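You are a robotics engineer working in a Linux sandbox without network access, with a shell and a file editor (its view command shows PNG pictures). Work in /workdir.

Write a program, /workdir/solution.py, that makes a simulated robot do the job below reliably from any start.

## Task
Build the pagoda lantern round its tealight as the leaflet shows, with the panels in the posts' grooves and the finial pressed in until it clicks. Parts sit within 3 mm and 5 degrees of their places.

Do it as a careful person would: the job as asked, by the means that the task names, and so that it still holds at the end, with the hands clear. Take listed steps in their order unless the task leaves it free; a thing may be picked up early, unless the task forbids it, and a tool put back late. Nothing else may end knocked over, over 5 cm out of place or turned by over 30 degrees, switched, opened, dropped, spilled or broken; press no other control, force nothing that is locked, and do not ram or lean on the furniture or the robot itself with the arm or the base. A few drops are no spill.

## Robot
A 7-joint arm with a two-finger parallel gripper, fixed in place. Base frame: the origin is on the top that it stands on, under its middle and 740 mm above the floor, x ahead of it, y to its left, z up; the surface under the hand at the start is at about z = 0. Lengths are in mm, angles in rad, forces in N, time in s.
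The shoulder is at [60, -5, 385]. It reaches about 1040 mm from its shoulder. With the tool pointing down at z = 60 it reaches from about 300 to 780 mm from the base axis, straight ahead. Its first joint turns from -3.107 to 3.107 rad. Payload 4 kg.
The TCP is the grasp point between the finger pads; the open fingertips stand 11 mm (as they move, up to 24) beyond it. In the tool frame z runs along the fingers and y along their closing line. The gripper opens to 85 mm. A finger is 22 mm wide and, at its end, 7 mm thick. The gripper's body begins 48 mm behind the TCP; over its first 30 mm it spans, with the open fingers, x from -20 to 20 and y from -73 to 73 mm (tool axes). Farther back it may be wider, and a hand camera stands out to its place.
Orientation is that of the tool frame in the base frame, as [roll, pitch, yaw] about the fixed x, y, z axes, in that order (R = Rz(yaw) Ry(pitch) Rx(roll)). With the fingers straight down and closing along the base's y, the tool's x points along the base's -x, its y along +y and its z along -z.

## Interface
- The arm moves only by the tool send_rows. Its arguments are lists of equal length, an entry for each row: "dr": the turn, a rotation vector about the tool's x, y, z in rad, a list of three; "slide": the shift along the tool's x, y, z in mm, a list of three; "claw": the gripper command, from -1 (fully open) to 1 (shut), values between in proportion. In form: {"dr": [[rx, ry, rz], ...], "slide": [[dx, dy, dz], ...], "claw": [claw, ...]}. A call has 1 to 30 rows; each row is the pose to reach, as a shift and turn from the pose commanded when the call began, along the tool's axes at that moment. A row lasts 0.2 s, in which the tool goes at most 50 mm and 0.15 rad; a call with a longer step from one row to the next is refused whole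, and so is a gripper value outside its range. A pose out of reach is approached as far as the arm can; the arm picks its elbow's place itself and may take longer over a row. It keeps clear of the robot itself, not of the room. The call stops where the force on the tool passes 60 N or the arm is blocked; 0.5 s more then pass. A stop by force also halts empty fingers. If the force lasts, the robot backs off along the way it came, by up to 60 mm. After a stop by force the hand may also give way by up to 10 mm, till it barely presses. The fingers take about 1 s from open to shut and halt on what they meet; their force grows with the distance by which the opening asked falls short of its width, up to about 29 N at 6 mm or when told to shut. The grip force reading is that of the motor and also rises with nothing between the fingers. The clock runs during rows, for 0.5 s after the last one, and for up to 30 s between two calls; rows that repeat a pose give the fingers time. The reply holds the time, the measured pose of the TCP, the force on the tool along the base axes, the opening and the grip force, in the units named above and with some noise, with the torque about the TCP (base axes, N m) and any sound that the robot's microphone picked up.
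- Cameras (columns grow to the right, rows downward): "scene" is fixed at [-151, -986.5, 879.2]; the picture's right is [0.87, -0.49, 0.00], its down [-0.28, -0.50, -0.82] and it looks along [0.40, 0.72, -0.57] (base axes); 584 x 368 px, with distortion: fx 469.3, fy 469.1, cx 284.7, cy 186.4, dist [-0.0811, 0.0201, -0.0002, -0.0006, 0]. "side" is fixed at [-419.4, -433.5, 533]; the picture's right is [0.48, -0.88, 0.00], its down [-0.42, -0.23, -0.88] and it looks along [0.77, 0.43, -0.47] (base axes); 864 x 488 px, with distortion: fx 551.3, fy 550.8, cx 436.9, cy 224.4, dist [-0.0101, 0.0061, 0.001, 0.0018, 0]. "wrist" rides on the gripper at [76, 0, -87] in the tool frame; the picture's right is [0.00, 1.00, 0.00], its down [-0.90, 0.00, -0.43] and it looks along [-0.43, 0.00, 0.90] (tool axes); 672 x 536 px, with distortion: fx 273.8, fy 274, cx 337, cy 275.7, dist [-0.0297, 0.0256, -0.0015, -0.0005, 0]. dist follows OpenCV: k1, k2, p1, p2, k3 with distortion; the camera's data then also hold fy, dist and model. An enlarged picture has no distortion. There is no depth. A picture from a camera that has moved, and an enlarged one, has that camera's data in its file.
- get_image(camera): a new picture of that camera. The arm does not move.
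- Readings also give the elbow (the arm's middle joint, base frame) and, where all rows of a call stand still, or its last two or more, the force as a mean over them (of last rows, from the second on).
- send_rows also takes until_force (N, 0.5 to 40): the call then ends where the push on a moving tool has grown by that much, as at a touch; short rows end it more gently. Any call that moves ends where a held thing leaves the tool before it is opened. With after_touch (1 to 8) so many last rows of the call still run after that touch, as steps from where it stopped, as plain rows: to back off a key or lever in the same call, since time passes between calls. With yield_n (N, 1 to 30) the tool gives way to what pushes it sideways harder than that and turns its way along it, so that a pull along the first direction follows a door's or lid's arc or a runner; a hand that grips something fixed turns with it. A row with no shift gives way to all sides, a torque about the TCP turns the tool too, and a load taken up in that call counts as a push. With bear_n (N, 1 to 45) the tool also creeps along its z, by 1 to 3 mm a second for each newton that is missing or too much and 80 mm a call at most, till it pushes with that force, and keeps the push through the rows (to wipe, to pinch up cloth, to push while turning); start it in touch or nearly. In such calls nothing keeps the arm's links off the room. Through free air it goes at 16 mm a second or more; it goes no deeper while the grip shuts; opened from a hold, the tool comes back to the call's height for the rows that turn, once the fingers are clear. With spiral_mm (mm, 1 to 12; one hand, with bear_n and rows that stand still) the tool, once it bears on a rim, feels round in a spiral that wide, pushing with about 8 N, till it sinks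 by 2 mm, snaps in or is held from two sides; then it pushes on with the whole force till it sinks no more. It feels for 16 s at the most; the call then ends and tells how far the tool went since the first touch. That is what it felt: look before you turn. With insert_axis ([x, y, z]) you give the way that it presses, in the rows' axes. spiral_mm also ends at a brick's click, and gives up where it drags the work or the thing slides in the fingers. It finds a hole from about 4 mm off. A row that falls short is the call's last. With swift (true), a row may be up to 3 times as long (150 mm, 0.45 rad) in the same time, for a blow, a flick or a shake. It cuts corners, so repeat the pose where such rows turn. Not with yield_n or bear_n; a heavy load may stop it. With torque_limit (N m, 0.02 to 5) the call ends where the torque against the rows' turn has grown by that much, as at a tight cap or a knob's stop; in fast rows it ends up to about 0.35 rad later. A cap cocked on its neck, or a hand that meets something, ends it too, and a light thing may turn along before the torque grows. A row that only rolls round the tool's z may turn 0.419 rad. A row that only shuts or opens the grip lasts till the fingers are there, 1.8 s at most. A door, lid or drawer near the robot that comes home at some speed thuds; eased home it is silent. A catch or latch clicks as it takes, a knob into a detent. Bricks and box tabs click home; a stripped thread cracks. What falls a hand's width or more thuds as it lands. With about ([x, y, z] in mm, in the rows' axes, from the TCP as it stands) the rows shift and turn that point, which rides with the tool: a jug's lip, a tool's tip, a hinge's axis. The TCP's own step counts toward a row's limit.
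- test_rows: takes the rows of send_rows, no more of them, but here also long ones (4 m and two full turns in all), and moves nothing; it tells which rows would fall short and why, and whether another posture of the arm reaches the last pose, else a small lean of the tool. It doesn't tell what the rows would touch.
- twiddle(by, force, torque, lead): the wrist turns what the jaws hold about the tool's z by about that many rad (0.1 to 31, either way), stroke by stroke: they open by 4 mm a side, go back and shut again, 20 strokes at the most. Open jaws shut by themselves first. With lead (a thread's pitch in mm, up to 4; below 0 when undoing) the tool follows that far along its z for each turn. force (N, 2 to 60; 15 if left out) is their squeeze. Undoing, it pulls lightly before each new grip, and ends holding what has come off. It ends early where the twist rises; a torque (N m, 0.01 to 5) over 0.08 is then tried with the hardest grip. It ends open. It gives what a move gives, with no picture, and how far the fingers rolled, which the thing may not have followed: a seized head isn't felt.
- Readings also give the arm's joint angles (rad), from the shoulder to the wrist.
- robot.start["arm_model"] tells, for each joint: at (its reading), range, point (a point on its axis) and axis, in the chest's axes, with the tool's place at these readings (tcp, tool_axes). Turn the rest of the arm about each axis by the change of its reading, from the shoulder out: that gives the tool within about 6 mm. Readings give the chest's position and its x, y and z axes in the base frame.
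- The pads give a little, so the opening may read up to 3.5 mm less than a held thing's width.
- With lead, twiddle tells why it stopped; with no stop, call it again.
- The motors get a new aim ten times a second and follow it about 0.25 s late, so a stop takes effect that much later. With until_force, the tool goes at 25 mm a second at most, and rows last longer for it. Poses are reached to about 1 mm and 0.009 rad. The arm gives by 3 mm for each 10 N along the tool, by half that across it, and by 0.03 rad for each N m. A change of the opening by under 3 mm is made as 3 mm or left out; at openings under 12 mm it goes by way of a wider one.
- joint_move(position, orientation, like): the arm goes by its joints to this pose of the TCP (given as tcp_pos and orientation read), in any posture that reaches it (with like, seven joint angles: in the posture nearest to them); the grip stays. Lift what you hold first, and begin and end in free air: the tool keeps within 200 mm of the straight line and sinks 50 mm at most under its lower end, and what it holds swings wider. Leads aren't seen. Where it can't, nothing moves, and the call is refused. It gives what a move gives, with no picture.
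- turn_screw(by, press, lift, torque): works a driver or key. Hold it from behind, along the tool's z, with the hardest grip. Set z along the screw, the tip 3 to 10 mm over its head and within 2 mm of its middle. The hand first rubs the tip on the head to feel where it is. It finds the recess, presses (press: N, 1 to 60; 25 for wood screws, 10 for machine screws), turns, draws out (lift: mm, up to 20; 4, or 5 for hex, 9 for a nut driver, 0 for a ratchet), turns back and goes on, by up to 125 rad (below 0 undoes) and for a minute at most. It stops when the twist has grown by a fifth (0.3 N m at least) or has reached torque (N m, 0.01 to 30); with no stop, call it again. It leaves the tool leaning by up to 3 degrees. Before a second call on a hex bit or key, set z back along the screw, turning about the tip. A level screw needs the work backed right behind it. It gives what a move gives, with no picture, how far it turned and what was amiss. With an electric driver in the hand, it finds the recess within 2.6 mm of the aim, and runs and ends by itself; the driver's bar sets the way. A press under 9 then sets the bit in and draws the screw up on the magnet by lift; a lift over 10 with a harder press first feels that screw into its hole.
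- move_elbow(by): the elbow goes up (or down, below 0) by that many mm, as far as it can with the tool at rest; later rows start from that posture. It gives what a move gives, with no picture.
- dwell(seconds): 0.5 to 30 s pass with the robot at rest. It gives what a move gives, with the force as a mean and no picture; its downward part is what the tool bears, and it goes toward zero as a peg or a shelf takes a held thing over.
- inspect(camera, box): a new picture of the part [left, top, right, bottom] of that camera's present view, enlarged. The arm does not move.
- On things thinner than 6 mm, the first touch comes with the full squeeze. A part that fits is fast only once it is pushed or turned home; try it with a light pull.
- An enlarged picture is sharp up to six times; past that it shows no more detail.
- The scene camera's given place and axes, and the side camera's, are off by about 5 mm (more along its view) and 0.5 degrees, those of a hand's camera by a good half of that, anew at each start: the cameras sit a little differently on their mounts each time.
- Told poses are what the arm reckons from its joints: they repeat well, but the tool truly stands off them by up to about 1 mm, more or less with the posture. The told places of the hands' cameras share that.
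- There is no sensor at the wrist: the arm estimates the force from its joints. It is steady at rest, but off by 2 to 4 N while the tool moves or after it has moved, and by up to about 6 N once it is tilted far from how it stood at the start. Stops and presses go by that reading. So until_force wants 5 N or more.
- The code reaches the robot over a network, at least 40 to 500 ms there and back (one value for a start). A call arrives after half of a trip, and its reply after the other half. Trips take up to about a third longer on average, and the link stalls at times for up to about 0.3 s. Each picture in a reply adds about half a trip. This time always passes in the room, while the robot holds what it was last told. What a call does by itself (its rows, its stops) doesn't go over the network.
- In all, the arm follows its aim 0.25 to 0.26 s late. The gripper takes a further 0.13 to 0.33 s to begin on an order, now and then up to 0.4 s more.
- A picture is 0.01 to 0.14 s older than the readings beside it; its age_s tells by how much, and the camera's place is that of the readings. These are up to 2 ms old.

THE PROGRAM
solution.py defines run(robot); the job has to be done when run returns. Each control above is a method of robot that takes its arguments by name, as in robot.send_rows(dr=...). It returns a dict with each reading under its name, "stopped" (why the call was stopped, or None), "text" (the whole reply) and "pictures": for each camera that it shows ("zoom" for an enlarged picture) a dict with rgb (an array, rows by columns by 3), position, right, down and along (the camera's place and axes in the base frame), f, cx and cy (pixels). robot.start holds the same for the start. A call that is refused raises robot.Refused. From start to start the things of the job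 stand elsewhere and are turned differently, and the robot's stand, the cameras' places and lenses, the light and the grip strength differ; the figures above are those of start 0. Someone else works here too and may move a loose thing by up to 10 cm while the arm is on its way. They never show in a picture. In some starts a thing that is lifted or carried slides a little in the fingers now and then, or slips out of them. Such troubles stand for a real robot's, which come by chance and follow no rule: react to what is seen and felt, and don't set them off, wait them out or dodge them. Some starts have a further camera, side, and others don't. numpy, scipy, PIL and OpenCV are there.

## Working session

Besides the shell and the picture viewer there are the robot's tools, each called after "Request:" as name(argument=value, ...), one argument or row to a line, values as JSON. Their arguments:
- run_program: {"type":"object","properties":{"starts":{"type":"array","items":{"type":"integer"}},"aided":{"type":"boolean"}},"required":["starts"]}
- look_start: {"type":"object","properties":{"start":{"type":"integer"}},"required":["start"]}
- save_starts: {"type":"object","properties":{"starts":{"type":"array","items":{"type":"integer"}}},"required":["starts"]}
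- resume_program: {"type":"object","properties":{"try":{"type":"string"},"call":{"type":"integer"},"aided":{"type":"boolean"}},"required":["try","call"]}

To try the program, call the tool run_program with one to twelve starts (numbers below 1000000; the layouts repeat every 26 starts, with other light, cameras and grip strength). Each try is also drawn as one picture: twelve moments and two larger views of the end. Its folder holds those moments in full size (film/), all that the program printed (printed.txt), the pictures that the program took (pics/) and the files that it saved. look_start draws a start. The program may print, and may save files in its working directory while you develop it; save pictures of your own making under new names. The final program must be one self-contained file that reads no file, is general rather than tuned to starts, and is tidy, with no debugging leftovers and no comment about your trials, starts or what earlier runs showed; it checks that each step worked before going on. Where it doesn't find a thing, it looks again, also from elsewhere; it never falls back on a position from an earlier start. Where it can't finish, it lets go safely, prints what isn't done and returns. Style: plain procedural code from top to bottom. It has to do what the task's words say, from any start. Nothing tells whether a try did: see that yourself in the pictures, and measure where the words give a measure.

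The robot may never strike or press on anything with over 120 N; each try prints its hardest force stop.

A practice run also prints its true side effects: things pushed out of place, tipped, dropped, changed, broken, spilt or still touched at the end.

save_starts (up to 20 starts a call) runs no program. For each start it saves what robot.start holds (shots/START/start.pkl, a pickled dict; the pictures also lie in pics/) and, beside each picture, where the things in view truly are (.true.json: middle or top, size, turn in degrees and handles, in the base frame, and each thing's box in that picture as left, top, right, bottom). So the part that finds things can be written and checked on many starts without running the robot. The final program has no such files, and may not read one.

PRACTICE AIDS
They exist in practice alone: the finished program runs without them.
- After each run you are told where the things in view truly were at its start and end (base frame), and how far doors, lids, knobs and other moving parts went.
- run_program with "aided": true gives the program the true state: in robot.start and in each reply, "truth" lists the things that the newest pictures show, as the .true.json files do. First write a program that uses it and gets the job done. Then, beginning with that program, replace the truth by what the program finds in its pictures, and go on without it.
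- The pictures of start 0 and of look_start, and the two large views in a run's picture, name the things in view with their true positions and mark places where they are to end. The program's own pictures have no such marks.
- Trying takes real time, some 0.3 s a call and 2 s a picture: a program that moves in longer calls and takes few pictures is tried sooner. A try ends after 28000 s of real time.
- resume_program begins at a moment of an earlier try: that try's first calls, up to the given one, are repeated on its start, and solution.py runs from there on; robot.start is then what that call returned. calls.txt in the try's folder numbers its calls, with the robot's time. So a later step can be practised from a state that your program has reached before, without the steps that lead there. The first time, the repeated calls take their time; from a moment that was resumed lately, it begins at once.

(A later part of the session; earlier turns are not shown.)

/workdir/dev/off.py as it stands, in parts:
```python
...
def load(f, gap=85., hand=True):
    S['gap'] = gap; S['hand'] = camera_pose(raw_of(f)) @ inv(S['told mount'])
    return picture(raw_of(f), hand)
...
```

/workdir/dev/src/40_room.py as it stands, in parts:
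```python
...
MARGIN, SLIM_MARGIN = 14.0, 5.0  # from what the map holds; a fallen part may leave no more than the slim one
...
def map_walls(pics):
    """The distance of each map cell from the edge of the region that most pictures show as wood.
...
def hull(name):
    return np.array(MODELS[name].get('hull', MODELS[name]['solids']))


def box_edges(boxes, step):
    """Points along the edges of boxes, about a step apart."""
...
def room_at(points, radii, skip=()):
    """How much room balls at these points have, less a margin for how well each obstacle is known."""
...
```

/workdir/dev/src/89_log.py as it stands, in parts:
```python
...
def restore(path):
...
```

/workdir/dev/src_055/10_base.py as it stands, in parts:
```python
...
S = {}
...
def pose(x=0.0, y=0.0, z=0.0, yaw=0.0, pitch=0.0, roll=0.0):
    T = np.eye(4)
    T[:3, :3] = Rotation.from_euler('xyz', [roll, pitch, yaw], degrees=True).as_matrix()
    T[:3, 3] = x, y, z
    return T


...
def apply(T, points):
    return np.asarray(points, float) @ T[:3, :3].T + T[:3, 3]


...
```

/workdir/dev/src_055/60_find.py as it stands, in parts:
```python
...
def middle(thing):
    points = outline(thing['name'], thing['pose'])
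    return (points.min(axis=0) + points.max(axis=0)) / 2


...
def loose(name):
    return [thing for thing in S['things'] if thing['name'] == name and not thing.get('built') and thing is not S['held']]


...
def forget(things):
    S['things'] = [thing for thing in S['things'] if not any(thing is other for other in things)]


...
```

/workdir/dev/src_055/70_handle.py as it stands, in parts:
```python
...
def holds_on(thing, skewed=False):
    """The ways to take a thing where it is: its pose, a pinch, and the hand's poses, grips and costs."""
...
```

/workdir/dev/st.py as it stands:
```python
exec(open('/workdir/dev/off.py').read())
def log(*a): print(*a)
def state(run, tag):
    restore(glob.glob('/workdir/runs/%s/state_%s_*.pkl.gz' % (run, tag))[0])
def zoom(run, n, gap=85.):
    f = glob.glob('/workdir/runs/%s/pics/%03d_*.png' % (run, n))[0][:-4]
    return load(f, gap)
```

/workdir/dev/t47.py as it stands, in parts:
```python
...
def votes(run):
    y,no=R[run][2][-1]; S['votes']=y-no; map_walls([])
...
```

```bash
cd /workdir; cat > dev/t48.py <<'P'
exec(open('/workdir/dev/st.py').read())
def log(*a): pass
from multiprocessing import Pool
R={}
for r in pickle.load(open('/workdir/out/votes.pkl','rb')): R[int(r[0].split('start')[1])%26]=r
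def one(lay):
    cv2.setNumThreads(1); r=R[lay]; restore(glob.glob(r[0]+'/state_1_*.gz')[0]); y,no=r[2][-1]; S['votes']=y-no; map_walls([]); S['margin']=SLIM_MARGIN
    rng=np.random.default_rng(lay); out=[]
    order=['tealight','large roof','upper storey','small roof','finial']
    for name in order:
        ts=loose(name)
        if not ts: continue
        t=ts[0]; T0=t['pose'].copy(); own=min((k[4].min() for k in holds_on(t,True)),default=np.inf)
        n=0; bad=[]
        for _ in range(200):
            a=rng.uniform(0,360); T=pose(*(pose(yaw=a)[:3,0]*rng.uniform(40,100)))@T0@pose(yaw=rng.uniform(-20,20)*(name!='finial'))
            pts=apply(T,box_edges(hull(name),12)); pts[:,2]=np.maximum(pts[:,2],5)
            if room_at(pts,np.zeros(len(pts)),(t,)).min()<0: continue
            n+=1; t['pose']=T
            if not holds_on(t) and not holds_on(t,True): bad.append(middle(t)[:2].round())
            if n==20: break
        t['pose']=T0; out.append((lay,name,own,n,bad)); forget([t])
        if name=='tealight': S['racks']=S['racks']; forget(loose('post')+loose('panel'))
    return out
with Pool(6) as p: res=sum(p.map(one,sorted(R)),[])
tot={}
for lay,name,own,n,bad in res:
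    tot.setdefault(name,[0,0]); tot[name][0]+=n; tot[name][1]+=len(bad)
    if len(bad)>1 or own>60: print(lay,name,round(own,1),n,len(bad),*bad[:4])
print(len(R),tot)
P
time python3 dev/t48.py; grep -hE "^The .* not seen" runs/055*/printed.txt | sort | uniq -c
```

```text
2 tealight 10.2 20 3 [  92. -119.] [  79. -117.] [  75. -127.]
5 upper storey 43.2 20 5 [ -47. -155.] [ -24. -140.] [  76. -138.] [ -44. -160.]
11 upper storey 12.1 20 6 [ 97. 144.] [105. 100.] [114. 179.] [ 90. 131.]
12 upper storey 12.1 20 4 [ 83. 129.] [ 75. 163.] [112. 116.] [ 73. 174.]
14 finial 14.1 20 3 [ 383. -334.] [ 291. -338.] [ 388. -326.]
15 tealight 15.2 20 4 [107.  92.] [ 47. 143.] [ 43. 155.] [ 91. 147.]
17 finial 12.7 20 2 [ 79. 103.] [ 89. 134.]
26 {'tealight': [520, 8], 'large roof': [520, 1], 'upper storey': [520, 18], 'small roof': [520, 0], 'finial': [520, 5]}
      2 The small roof is not seen where it was.
      2 The tealight is not seen where it was.
      1 The upper storey is not seen where it was.
real	1m37.681s
user	3m1.014s
sys	0m0.725s
```

```bash
cd /workdir; ls; ls dev dev/src; wc -l dev/src/*.py solution.py; cat dev/build.sh dev/final.sh dev/ev.sh
```

```text
__pycache__
dev
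out
pics
runs
shots
solution.py
start0
dev:
after.sh
aid.py
build.sh
dims.py
drop.py
dropdata.py
droptest.py
droptest2.py
droptest3.py
ends.sh
ev.sh
final.sh
fv.py
good_023.py
good_026.py
good_030.py
good_034_droptest.py
good_035.py
good_040.py
good_044.py
good_048.py
good_050.py
good_051.py
good_054.py
good_055.py
jt.py
lg.sh
lib0.py
maps.py
meas.py
mem.py
off.py
resume.sh
rp.py
sheet.py
src
src_028
src_042
src_047
src_050
src_052
src_055
st.py
sub.py
surv.py
t1.py
t10.py
t11.py
t12.py
t13.py
t14.py
t15.py
t16.py
t17.py
t18.py
t19.py
t2.py
t20.py
t21.py
t22.py
t23.py
t24.py
t25.py
t26.py
t27.py
t28.py
t3.py
t30.py
t31.py
t32.py
t33.py
t34.py
t35.py
t36.py
t37.py
t38.py
t39.py
t4.py
t40.py
t41.py
t42.py
t43.py
t44.py
t45.py
t46.py
t47.py
t48.py
t5.py
t6.py
t7.py
t8.py
t9.py
why.py
x1.py

dev/src:
10_base.py
20_models.py
30_vision.py
40_room.py
50_arm.py
55_spot.py
60_find.py
70_handle.py
80_run.py
89_log.py
    80 dev/src/10_base.py
   162 dev/src/20_models.py
   304 dev/src/30_vision.py
   111 dev/src/40_room.py
   371 dev/src/50_arm.py
   145 dev/src/55_spot.py
   264 dev/src/60_find.py
   412 dev/src/70_handle.py
   261 dev/src/80_run.py
    94 dev/src/89_log.py
  2204 solution.py
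  4408 total
#!/bin/bash
# usage: build.sh [extra files]  -> solution.py
cd /workdir; cat dev/src/[0-9]*.py "$@" > solution.py; python3 -m py_compile solution.py && wc -l solution.py
#!/bin/bash
# strips the dev lines -> solution.py
cd /workdir; python3 - <<'P'
import glob,re,ast
src=''.join(open(f).read() for f in sorted(glob.glob('dev/src/[0-9]*.py')) if '89_log' not in f)
lines=[l for l in src.split('\n') if not re.match(r'\s*log\(',l) and not l.endswith('# dev')]
open('solution.py','w').write('\n'.join(lines).rstrip('\n')+'\n')
tree=ast.parse(open('solution.py').read())
names={n.id for n in ast.walk(tree) if isinstance(n,ast.Name) and isinstance(n.ctx,ast.Load)}
for f in tree.body:
    if isinstance(f,ast.FunctionDef):
        if f.name not in names and f.name!='run': print('unused def',f.name)
        st={n.id for n in ast.walk(f) if isinstance(n,ast.Name) and isinstance(n.ctx,ast.Store)}|{a.arg for a in f.args.args}
        ld={n.id for n in ast.walk(f) if isinstance(n,ast.Name) and isinstance(n.ctx,ast.Load)}
        if st-ld-{'_'}: print('unused in',f.name,st-ld-{'_'})
    elif isinstance(f,ast.Assign):
        for n in ast.walk(f):
            if isinstance(n,ast.Name) and isinstance(n.ctx,ast.Store) and n.id not in names: print('unused const',n.id)
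for bad in ('desc','log','true_of','checkpoint','open'):
    if bad in names: print('LEFT',bad)
P
python3 -m py_compile solution.py && wc -l solution.py
#!/bin/bash
# usage: ev.sh run  -> notable events of each start
for d in /workdir/runs/$1_start*; do echo "== $(basename $d) $(tail -n1 $d/log.txt | cut -c1-40) | $(tail -n1 $d/printed.txt | cut -c1-100)"; grep -E "LOST|MISSED|NO ROUTE|TAKE FAILED|REPLY|lantern|set down|NOTE" $d/log.txt | grep -vE "'heard': 'snap'|None \{'hardest press|as much as was asked" | sed 's/  */ /g; s/the commanded pose now.*got//' | cut -c1-${W:-170} | head -n ${2:-8}; done
```

```bash
cd /workdir; cat dev/src/10_base.py dev/src/40_room.py dev/src/50_arm.py
```

```text
"""Build the pagoda lantern: tealight, posts, panels, large roof, upper storey, small roof, finial.

Lengths are in mm and angles in degrees unless a name says otherwise. A pose is a 4 x 4 matrix in
the base frame. A part's own frame has its origin in the middle of its foot and z upward.
"""
from collections import namedtuple
from itertools import chain, product

import cv2
import numpy as np
from scipy import ndimage, optimize
from scipy.spatial.transform import Rotation

S = {}


# ---------------------------------------------------------------- poses

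def pose(x=0.0, y=0.0, z=0.0, yaw=0.0, pitch=0.0, roll=0.0):
    T = np.eye(4)
    T[:3, :3] = Rotation.from_euler('xyz', [roll, pitch, yaw], degrees=True).as_matrix()
    T[:3, 3] = x, y, z
    return T


def twist(d):
    """The pose of a shift d[:3] and a rotation vector d[3:] in rad."""
    T = np.eye(4)
    T[:3, :3] = Rotation.from_rotvec(d[3:]).as_matrix()
    T[:3, 3] = d[:3]
    return T


def untwist(T):
    return np.r_[T[:3, 3], Rotation.from_matrix(T[:3, :3]).as_rotvec()]


def inv(T):
    return np.linalg.inv(T)


def apply(T, points):
    return np.asarray(points, float) @ T[:3, :3].T + T[:3, 3]


def shifted(T, d):
    T = T.copy()
    T[:3, 3] += d
    return T


def raised(T, dz):
    return shifted(T, (0, 0, dz))


def heading(v):
    return float(np.degrees(np.arctan2(v[1], v[0])))


def wrap(angle, period=360.0):
    return (angle + period / 2) % period - period / 2


def norm(v):
    return np.linalg.norm(v, axis=-1)


def tilt(T):
    return float(np.degrees(np.arccos(np.clip(T[2, 2], -1, 1))))


def turn_between(a, b):
    """The rotation vector that takes one unit vector to another."""
    axis = np.cross(a, b)
    return axis / (norm(axis) + 1e-12) * np.arctan2(norm(axis), a @ b)


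def hand_pose(point, yaw, lean):
    """Fingers down, the camera's side toward yaw; a positive lean lowers the camera's side."""
    return pose(*point, yaw, lean, 180)


# ---------------------------------------------------------------- the room

CELL, MAP_CORNER, MAP_CELLS = 10.0, np.array([-400.0, -900.0, 0.0]), (140, 180, 29)
MARGIN, SLIM_MARGIN = 14.0, 5.0  # from what the map holds; a fallen part may leave no more than the slim one


def grid_points(step, z=0.0):
    """A grid over the mapped part of the room, indexed by x, then y."""
    xs, ys = (MAP_CORNER[i] + np.arange(0, MAP_CELLS[i] * CELL, step) for i in (0, 1))
    return np.stack(np.meshgrid(xs, ys, [z], indexing='ij'), axis=-1)[:, :, 0]


def wood_colour(pic):
    """The colour of the table in front of the robot, as this camera shows it."""
    ground = grid_points(CELL).reshape(-1, 3)
    ground = ground[(ground[:, 0] > 180) & (norm(ground) < 520)]
    ground = ground[in_sight(pic, ground)]
    r, g, b = np.log(lookup(cv2.GaussianBlur(pic['rgb'], (0, 0), 1.5), project(pic, ground)) + 6).T
    warm = r - b > np.percentile(r - b, 80) - 0.25
    return float(np.median((r - g)[warm])), float(np.median((g - b)[warm]))


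def bare(pic):
    """Pixels that show wood: the table, a rack or the floor."""
    if 'bare' not in pic:
        glare = step_up(cv2.blur(np.float32(pic['rgb'][..., 0]), (5, 5)), 90, 150)
        wood = (cv2.GaussianBlur(tones(pic)[0], (0, 0), 1.0) > -0.12 - 0.14 * glare).astype(np.uint8)
        wood = cv2.morphologyEx(wood, cv2.MORPH_OPEN, np.ones((3, 3), np.uint8))
        count, labels, stats, _ = cv2.connectedComponentsWithStats(wood, connectivity=4)
        pic['bare'] = ((stats[:, cv2.CC_STAT_AREA] > 3500) & (np.arange(count) > 0))[labels]
    return pic['bare']


def map_walls(pics):
    """The distance of each map cell from the edge of the region that most pictures show as wood.
    Each knock of the arm draws that edge in."""
    ground = grid_points(CELL)
    for pic in pics:
        uv = project(pic, ground)
        S['votes'] += within(pic, uv, 2) * lookup(unmasked(pic), uv) * np.where(lookup(bare(pic), uv), 1, -1)
    seen = ndimage.binary_opening(S['votes'] > 0, np.ones((4, 4))) | (norm(ground) < 120)
    room = np.zeros(seen.shape, np.uint8)
    cv2.fillConvexPoly(room, cv2.convexHull(cv2.findNonZero(seen.astype(np.uint8))), 1)
    S['walls'] = ndimage.distance_transform_edt(room) * CELL - CELL - 20 * S['knocks']


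def hull(name):
    return np.array(MODELS[name].get('hull', MODELS[name]['solids']))


def box_edges(boxes, step):
    """Points along the edges of boxes, about a step apart."""
    points = []
    for box in boxes:
        axes = [np.linspace(-half, half, 2 + int(2 * half / step)) for half in box[3:]]
        grid = np.stack(np.meshgrid(*axes), axis=-1).reshape(-1, 3)
        points.append(box[:3] + grid[(np.abs(grid) > box[3:] - 0.01).sum(axis=1) >= 2])
    return np.vstack(points)


def carve(pics):
    """Free the map's cells through which a picture shows wood or a known part, and all over bare table."""
    for pic in pics:
        origin, shown = eye(pic)[:3, 3], unmasked(pic)
        reach = np.where(bare(pic), 1e6, 0).astype(np.float32) * shown
        for thing in S['things'] if pic['hand'] is not None else ():
            ray = origin - thing['pose'][:3, 3]
            for box in apply(thing['pose'], corners(hull(thing['name']) + (0, 0, 0, 5, 5, 3))) if ray[2] > 0.75 * norm(ray) else ():
                reach = np.maximum(reach, fill_box(np.zeros_like(reach), pic, box, norm(box - origin).max() + 15) * shown)
        reach = cv2.erode(reach, np.ones((3, 3)))
        for cells in np.array_split(np.argwhere(S['filled']), 6):
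            points = MAP_CORNER + cells * CELL
            uv = project(pic, points)
            free = within(pic, uv, 2) & (norm(points - origin) < lookup(reach, uv))
            S['filled'][tuple(cells[free].T)] = False
    S['filled'] &= S['filled'][..., :1].copy()
    solid = ndimage.binary_opening(S['filled'], np.ones((2, 2, 2)))
    solid = np.pad(np.logical_or.accumulate(solid[..., ::-1], axis=2)[..., ::-1], ((0, 0), (0, 0), (0, 10)))
    S['distance'] = (ndimage.distance_transform_edt(~solid) * CELL).astype(np.float32)


def box_distance(points, T, boxes):
    beyond = np.abs(apply(inv(T), points)[..., None, :] - boxes[:, :3]) - boxes[:, 3:]
    return (norm(np.maximum(beyond, 0)) + np.minimum(beyond.max(axis=-1), 0)).min(axis=-1)


def stand_distance(points):
    beside = norm(points[..., None, :2] - COLUMNS[:, :2]) - COLUMNS[:, 2]
    columns = np.maximum(beside, points[..., None, 2] - COLUMNS[:, 3]).min(axis=-1)
    return np.minimum(columns, box_distance(points, np.eye(4), np.array([PLATE, MAST_HEAD])))


def mapped(distances, points):
    """What a map of the table or of the space over it holds at these points."""
    cells = np.moveaxis((points - MAP_CORNER) / CELL, -1, 0)
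    return ndimage.map_coordinates(distances, cells[:distances.ndim], order=1, mode='nearest')


def room_at(points, radii, skip=()):
    """How much room balls at these points have, less a margin for how well each obstacle is known."""
    room = np.minimum(mapped(S['distance'], points) - S['margin'], mapped(S['walls'], points) - 10)
    room = np.minimum(room, points[..., 2] + 4)
    near = norm(points[..., :2] - (20, 50)) < 290 + radii
    room[near] = np.minimum(room[near], stand_distance(points[near]) - 4)
    solids = [(thing['pose'], hull(thing['name'])) for thing in S['things'] if not any(thing is s for s in skip)]
    for T, boxes in solids + S['racks']:
        near = norm(points - T[:3, 3]) < 160 + radii
        room[near] = np.minimum(room[near], box_distance(points[near], T, boxes))
    return np.minimum(room - radii, 40)


# ---------------------------------------------------------------- the arm

SHOULDER, UPPER_ARM, FOREARM, HAND = np.array([60.0, 0.0, 385.0]), 421.0, 314.0, 309.5
FLIP, FINGER_BALLS, ELBOW_ROOM = np.diag([1.0, -1.0, -1.0]), 32, 95.0
FIRST_STEPS = np.pad([(0, 0, 0), (0, 0, 70), (0, 50, 0), (0, 0, 130), (0, -50, 0), (12, 20, 0), (-12, 20, 0)], ((0, 0), (0, 3)))


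def mast_turn(bow):
    """How far the first joint turns toward the mast with the upper arm bowed so far. Its head meets a high elbow."""
    return 1.22 + 0.26 * step_up(bow, 0.55, 0.85)


def elbow_at(turn, bow):
    """Where the elbow is at these angles of the first two joints."""
    return SHOULDER + UPPER_ARM * np.c_[np.sin(bow) * np.cos(turn), np.sin(bow) * np.sin(turn), np.cos(bow)]


def posture(hands):
    """Joint angles in rad, the wrist's distance from the shoulder, and the elbow. The elbow is up;
    toward the mast or a wall the first joint stays behind and the forearm swings on."""
    wrist = hands[:, :3, 3] - HAND * hands[:, :3, 2] - SHOULDER
    span = norm(wrist)
    d = np.clip(span, 150, UPPER_ARM + FOREARM - 1)
    q = np.zeros((len(hands), 7))
    q[:, 3] = np.arccos((d * d - UPPER_ARM ** 2 - FOREARM ** 2) / (2 * UPPER_ARM * FOREARM))
    along = (UPPER_ARM + FOREARM * np.cos(q[:, 3])) * span / d
    bow = np.arccos(wrist[:, 2] / span) - np.arccos(along / span)
    q[:, 0] = np.minimum(np.arctan2(wrist[:, 1], wrist[:, 0]), mast_turn(bow))
    cramped = ELBOW_ROOM + 55 - mapped(S['walls'], elbow_at(q[:, 0], bow))
    q[:, 0] -= np.clip(q[:, 0], -1, 1) * np.clip(cramped / 250, 0, 0.45)
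    ahead = wrist[:, 0] * np.cos(q[:, 0]) + wrist[:, 1] * np.sin(q[:, 0])
    q[:, 1] = np.arctan2(ahead, wrist[:, 2]) - np.arccos(np.clip(along / np.hypot(ahead, wrist[:, 2]), -1, 1))
    upper_arm = Rotation.from_euler('ZY', q[:, :2])
    beyond = upper_arm.inv().apply(wrist)
    q[:, 2] = -np.arctan2(beyond[:, 1], beyond[:, 0])
    M = (upper_arm * Rotation.from_euler('ZY', q[:, 2:4] * (-1, 1))).inv().as_matrix() @ hands[:, :3, :3]
    q[:, 4] = -np.arctan2(M[:, 1, 2], M[:, 0, 2])
    q[:, 5] = np.arccos(np.clip(M[:, 2, 2], -1, 1))
    q[:, 6] = -np.arctan2(-M[:, 2, 1], M[:, 2, 0])
    return q, span, elbow_at(q[:, 0], q[:, 1])


def slack(hands):
    """How far these poses are from the arm's limits, in mm or about that; below 0 is out of reach."""
    q, span, _ = posture(hands)
    roll = q[:, 4] + q[:, 6]
    bent = np.min([2.0 - q[:, 5], q[:, 5] - 0.2, 2.9 - np.abs(q[:, 6]), 2.3 - np.abs(q[:, 4]), 2.95 - np.abs(roll)], axis=0)
    straight = np.minimum(0.7 - q[:, 5], 2.4 - np.abs(wrap(roll, 2 * np.pi)))
    angles = np.min([np.maximum(bent, np.minimum(straight, 0.1)), 2.1 + q[:, 0], 2 * (q[:, 1] - 0.08), 0.85 - np.abs(q[:, 2])], axis=0)
    return np.min([span - 255, 728 - span, 100 * angles], axis=0)


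def hand_balls(gap):
    """The hand as balls (x, y, z, radius) in the tool's frame; the fingers' ends come first."""
    tip, inner = fingertip(gap), gap / 2
    balls = [(x, s * (inner + 3.7), tip - z, 3.7) for s in (1, -1) for x in (-7.6, 0, 7.6) for z in (3.4, 13, 23, 33)]
    balls += [(x, s * (inner + 8), tip - z, 6) for s in (1, -1) for x in (-4, 4) for z in (14, 27)]
    for s in (1, -1):
        balls += [(x, s * (inner + y), tip - z, 11) for x in (-9, 9) for y, z in ((11, 46), (21, 50))]
        balls += [(0, s * min(inner + 28, 54), -52, 21), (0, s * 50, -78, 22), (62, s * 25, -150, 26)]
    balls += [(0, 0, -68, 21), (0, 0, -105, 43), (80, 0, -100, 23), (52, 0, -112, 20), (-42, 0, -110, 20)]
    return np.array(balls + [(0, 0, z, 48) for z in (-145, -190, -235, -275, -HAND)])


def part_balls(name, grip):
    """A held part as small balls along the edges of its hull, in the tool's frame."""
    points = apply(grip, box_edges(hull(name), 32))
    return np.c_[points, np.zeros(len(points))]


def clearance(hands, balls, skip=()):
    """The least room of the hand's balls, the forearm and the elbow at each of these poses."""
    if len(hands) > 1500:
        return np.concatenate([clearance(half, balls, skip) for half in np.array_split(hands, 2)])
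    elbow = posture(hands)[2]
    wrist = hands[:, :3, 3] - HAND * hands[:, :3, 2]
    points = balls[:, :3] @ hands[:, :3, :3].transpose(0, 2, 1) + hands[:, None, :3, 3]
    along = (elbow - SHOULDER)[:, None] / UPPER_ARM
    nearest = SHOULDER + along * np.clip(((points - SHOULDER) * along).sum(axis=2), 0, UPPER_ARM)[..., None]
    own = (norm(points - nearest) - balls[:, 3] - 55).min(axis=1)
    forearm = wrist[:, None] + np.linspace(0.2, 1, 5)[:, None] * (elbow - wrist)[:, None]
    room = room_at(np.concatenate([points, forearm], axis=1), np.r_[balls[:, 3], np.full(5, 50.0)], skip)
    return np.min([room.min(axis=1), own, mapped(S['walls'], elbow) - ELBOW_ROOM], axis=0)


def linkage(angles):
    """The tool's pose at these joint angles, which are told more finely than its orientation, and how
    it shifts and turns with each of them."""
    model, T, axes, points = S['model'], pose(z=SHOULDER[2]), [], []
    for axis, point, now, then in zip(model['axis'], np.array(model['point']), angles, model['at']):
        axes.append(T[:3, :3] @ axis)
        points.append(apply(T, point))
        T = T @ twist(np.r_[point, np.array(axis) * (now - then)]) @ pose(*-point)
    hand = pose(*apply(T, model['tcp']))
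    hand[:3, :3] = Rotation.from_matrix(T[:3, :3] @ np.array(model['tool_axes']).T).as_matrix()
    return hand, np.hstack([np.cross(axes, hand[:3, 3] - points), axes]).T


def steer():
    """Draw the reckoned aim of the arm toward the hand: a little within the joints' play, else wholly."""
    d = untwist(inv(S['aim']) @ S['hand'])
    gains = 0.25 + 0.75 * np.array([step_up(norm(d[:3]), 0.9, 1.6), step_up(norm(d[3:]), 0.007, 0.014)])
    S['aim'] = S['aim'] @ twist(d * np.repeat(gains, 3))


def note(reply, passed=None):
    """Take in the readings after a move through these poses. Gives the reason if it was stopped."""
    S['hand'] = linkage(reply['joint angles'])[0]
    S['hand'][:3, 3] = reply['tcp_pos']
    S['gap'], S['reply'] = reply['finger_gap'], reply
    S['clicked'] |= any(sound in str(reply.get('heard')) for sound in ('snap', 'click'))
    if 'leant' in reply['text']:
        print('The arm has met something, and keeps farther from the walls now.')
        S['knocks'] += 1
        map_walls([])
    if passed is None:
        S['aim'] = S['hand']
    elif reply['stopped']:
        passed = np.concatenate([line(a, b, 0.5, 0.01) for a, b in zip([S['aim']] + passed, passed)])
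        S['aim'] = passed[norm(passed[:, :3, 3] - S['hand'][:3, 3]).argmin()]
    else:
        S['aim'] = passed[-1]
    steer()
    return reply['stopped']


def follow(hands, **options):
    """Move through poses that lie a row apart and come to rest. Gives the reason if the move was stopped."""
    hands = list(hands) + [hands[-1]] * 3
    while hands:
        hands[:1] = line(S['aim'], hands[0], 45, 0.14)
        rows = np.array([untwist(inv(S['aim']) @ T) for T in hands[:30]])
        count = int(np.argmax(np.r_[norm(rows[:, 3:]) > 2.6, True]))
        reply = S['robot'].send_rows(dr=rows[:count, 3:].tolist(), slide=rows[:count, :3].tolist(),
                                     claw=[S['claw']] * count, **options)
        if note(reply, hands[:count]):
            return reply['stopped']
        hands = hands[count:]
    return None


def line(start, end, step=30.0, turn=0.12):
    d = untwist(inv(start) @ end)
    count = int(max(1, np.ceil(norm(d[:3]) / step), np.ceil(norm(d[3:]) / turn)))
    return np.array([start @ twist(d * (k + 1) / count) for k in range(count)])


def go(end, step=30.0, **options):
    return follow(line(S['aim'], end, step), **options)


def set_gap(gap):
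    """Ask for an opening and wait till the fingers are there or have met something."""
    S['claw'] = float(np.clip(1 - gap / 42.5, -1, 1))
    for _ in range(3):
        before = S['gap']
        follow([S['aim']])
        if abs(S['gap'] - gap) < 1.2 or abs(S['gap'] - before) < 0.3:
            break


def polar(T):
    """A pose as bearing and distance from the shoulder, height, two tilts and a spin."""
    bearing = heading(T[:3, 3] - SHOULDER)
    R = pose(yaw=-bearing)[:3, :3] @ T[:3, :3] @ FLIP
    swing = np.degrees(turn_between(Z, R[:, 2]))
    spin = heading(Rotation.from_rotvec(-swing, degrees=True).apply(R[:, 0]))
    return np.array([bearing, norm(T[:2, 3] - SHOULDER[:2]), T[2, 3], swing[0], swing[1], spin])


def from_polar(c):
    zero = np.zeros(len(c))
    turn = Rotation.from_rotvec(c[:, :1] * Z, degrees=True)
    hands = np.tile(np.eye(4), (len(c), 1, 1))
    hands[:, :3, :3] = (turn * Rotation.from_rotvec(np.c_[c[:, 3:5], zero], degrees=True)
                        * Rotation.from_rotvec(c[:, 5:] * Z, degrees=True)).as_matrix() @ FLIP
    hands[:, :3, 3] = turn.apply(np.c_[c[:, 1], zero, c[:, 2]]) + SHOULDER * (1, 1, 0)
    return hands


def lifted(c, height, pull, keep):
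    """That pose raised to the height, drawn in, with less tilt, and brought within reach."""
    c = np.r_[c[0], c[1] - pull, max(c[2], height), keep * c[3:5], c[5]]
    rise = c[2] + HAND * np.cos(np.radians(norm(c[3:5]))) - SHOULDER[2]
    behind = HAND * np.sin(np.radians(c[4]))
    c[1] = np.clip(c[1] + behind, 290 + 75 * step_up(rise, 150, 330), np.sqrt(705 ** 2 - rise ** 2)) - behind
    return c


def path_through(stops):
    rows = [stops[0][None]]
    for a, b in zip(stops, stops[1:]):
        d = b - a
        shift = norm(np.r_[np.radians(d[0]) * max(a[1], b[1]), d[1:3]])
        turn = abs(d[0] + d[5]) + np.radians(max(norm(a[3:5]), norm(b[3:5]))) * abs(d[0]) + norm(d[3:5])
        count = int(np.ceil(max(shift / 32, turn / 7, abs(d[0]) / 7, abs(d[5]) / 7)))
        rows.append(a + d * np.arange(1, count + 1)[:, None] / max(count, 1))
    return from_polar(np.vstack(rows))


def best_path(options, ends, balls, skip):
    """The first of these lists of stops that keeps ample room, else the best one, and its rating.
    Near the journey's ends a path may be as tight as they are."""
    tight, least = clearance(ends, balls, skip), min(0, slack(ends)[0]) - 1
    best, best_rating = None, -np.inf
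    for stops in options:
        hands = path_through(stops)
        if slack(hands).min() < least:
            continue
        fine = np.concatenate([hands, hands[1:]])
        fine[len(hands):, :3, 3] = (hands[1:, :3, 3] + hands[:-1, :3, 3]) / 2
        room = clearance(fine, balls, skip)
        wanted = (tight + 0.15 * norm(fine[:, None, :3, 3] - ends[:, :3, 3])).min(axis=1)
        rating = (room - np.minimum(wanted, 22)).min()
        if rating > best_rating and (room > np.minimum(wanted - 3, 2)).all():
            best, best_rating = stops, rating
        if best_rating > -3:
            break
    return best, best_rating


def ways_up(T, height):
    """Lists of stops that lead from a pose up to the height, with a first step aside or back along the fingers."""
    c = polar(T)
    back = np.array([polar(T @ pose(z=-distance)) for distance in (0, 50, 100, 160)])
    back[:, 5] = np.unwrap(back[:, 5], period=360)
    starts = [[c, c + step] for step in FIRST_STEPS] + [list(back[:count]) for count in (2, 3, 4)]
    return [stops + [lifted(stops[-1], height, pull, keep)] for stops in starts for pull in (0, 100, 200)
            for keep in (0, 1)[:1 + (norm(c[3:5]) > 8)]]


def route(start, end, balls, skip=()):
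    """A path of rows between two poses that keeps clear of everything, or None."""
    a, b, ends = polar(start), polar(end), np.array([start, end])
    lowest = 150 + (balls[:, 2] + balls[:, 3]).max()
    direct = norm(start[:3, 3] - end[:3, 3]) < 130 or min(a[2], b[2]) > lowest
    best, best_rating = best_path([[a, b]] * bool(direct), ends, balls, skip)
    for height in np.arange(lowest, lowest + 190, 45):
        if best_rating > -3:
            break
        up, down = (best_path(ways_up(T, height), ends, balls, skip)[0] for T in ends)
        if up and down:
            detours = [[]] + [[lifted(c, height, pull, 0) for c in (up[-1], down[-1])] for pull in (0, 100, 200, 300)]
            stops, rating = best_path([up + detour + down[::-1] for detour in detours], ends, balls, skip)
            if rating > best_rating:
                best, best_rating = stops, rating
    return path_through(best)[1:] if best else None


def load_balls():
    """The balls of the hand as it is now, with what it holds, and the things that they leave out."""
    held = S['held']
    if held is None:
        return hand_balls(max(S['gap'], 42.5 * (1 - S['claw']))), ()
    return np.vstack([hand_balls(S['gap']), part_balls(held['name'], S['grip'])]), (held,)


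def straighten(like):
    """Take a posture like the usual one for that pose, by a joint move that ends where the hand is.
    False if that is refused."""
    try:
        note(S['robot'].joint_move(position=S['reply']['tcp_pos'], like=posture(like[None])[0][0].tolist(),
                                   orientation=Rotation.from_matrix(S['hand'][:3, :3]).as_euler('xyz').tolist()))
    except S['robot'].Refused:
        return False
    return True


def turn_left(turn, bow):
    """How far the first joint may still turn toward the mast."""
    return mast_turn(bow) + 0.14 - turn


def wall_left(turn, bow):
    """How much nearer the elbow may still come to a wall."""
    return mapped(S['walls'], elbow_at(turn, bow)) - ELBOW_ROOM


def mind_elbow(ahead):
    """Bring the elbow away from the mast or a wall, or back up over the hand, which is bound for the pose ahead."""
    hands, angles = np.array([S['hand'], ahead]), S['reply']['joint angles']
    usual, roomy = posture(hands)[0], clearance(hands[:1], *load_balls())[0] > 20
    left = wall_left(*usual.T[:2])
    if left.min() < 70:
        if roomy and abs(angles[0] - usual[left.argmin(), 0]) > 0.1:
            straighten(hands[left.argmin()])
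        return
    if roomy and turn_left(*angles[:2]) < 0.08:
        straighten(S['hand'])
    for _ in range(2):
        turn, bow, swing = S['reply']['joint angles'][:3]
        most = 0.1 if wall_left(turn, bow)[0] < 70 else 0.3 if turn > 1.2 else 0.5
        if swing > most or (swing < -most and turn < 0.8):
            try:
                note(S['robot'].move_elbow(by=250), [S['aim']])
            except S['robot'].Refused:
                break


def safe_rows(hands):
    """How many of these poses the arm can pass, moving its joints as little as it can, before its elbow
    swings near the mast, a wall or the table. None at all if the first would bring it too near a wall."""
    angles = np.array(S['reply']['joint angles'])
    least = min(wall_left(*angles[:2])[0] - 1, -5)
    for count, hand in enumerate(np.repeat(hands, 2, axis=0)):
        T, motion = linkage(angles)
        angles += np.linalg.pinv(motion) @ np.r_[hand[:3, 3] - T[:3, 3], untwist(hand @ inv(T))[3:]]
        turn, bow, swing = angles[:3]
        if turn_left(turn, bow) < 0 or wall_left(turn, bow)[0] < 25 or (abs(swing) > 0.5 and bow > 1.46):
            return max(count // 2, int(wall_left(turn, bow)[0] > least))
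    return len(hands)


def take_route(end):
    """Go to a pose by a clear route. False if there is none or the arm did not get there.
    The elbow swings out as the hand spins, so it is minded before the descent and where it would stray."""
    hands = route(S['hand'], end, *load_balls())
    if hands is None or not len(hands):
        return hands is not None
    descent = len(hands) - int(np.argmax(hands[::-1, 2, 3] > hands[:, 2, 3].max() - 1))
    done = 0
    for stop in [descent] * (descent < len(hands) - 2) + [len(hands)]:
        while done < stop:
            count = safe_rows(hands[done:stop])
            if not count or follow(hands[done:done + count]):
                return False
            done += count
            mind_elbow(hands[:done + 10][-1])
    return norm(S['hand'][:3, 3] - end[:3, 3]) < 10


def clear_ones(hands, least):
    hands = np.array(hands)
    hands = hands[slack(hands) > 0]
    return hands[clearance(hands, *load_balls()) > least] if len(hands) else hands


def mind_wrist():
    """A wrist that has folded over to its mirrored posture soon meets its stops. It is turned back
    high over the table and nearly straight, where the hand swings little."""
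    roll, bend = S['reply']['joint angles'][4:6]
    if bend < -0.25 and abs(roll) > 1.5:
        hands = from_polar(np.array([(bearing, 540, 400, 0, -42, np.copysign(75, roll)) for bearing in (0, -30, 30, -55)]))
        if any(take_route(T) for T in clear_ones(hands, 35)):
            log('WRIST', S['reply']['joint angles'])
            straighten(S['hand'])
            log('WRIST', S['reply']['joint angles'], S['reply']['text'][:300])


def travel(end):
    """Go to a pose; an empty hand first has its wrist set right. False if the arm did not get there."""
    if S['held'] is None:
        mind_wrist()
    return take_route(end)


def first_clear(hands, least=15.0):
    """Go to the first of these poses that is in reach and clear. False if there is none."""
    return any(travel(T) for T in clear_ones(hands, least)[:4])


def draw_in():
    """From where the hand stands at first, go up and inward, unwind the wrist and straighten the arm."""
    here, wrist = polar(S['hand']), np.degrees(S['reply']['joint angles'][6])
    here[5] = wrist + wrap(here[5] - wrist)
    there = np.r_[np.clip(here[0], -50, 50), 400, max(here[2], 380), 0, 0, np.clip(here[5], -110, 110)]
    follow(path_through([here, there])[1:])
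    if not straighten(S['hand']):
        mind_elbow(S['hand'])
```

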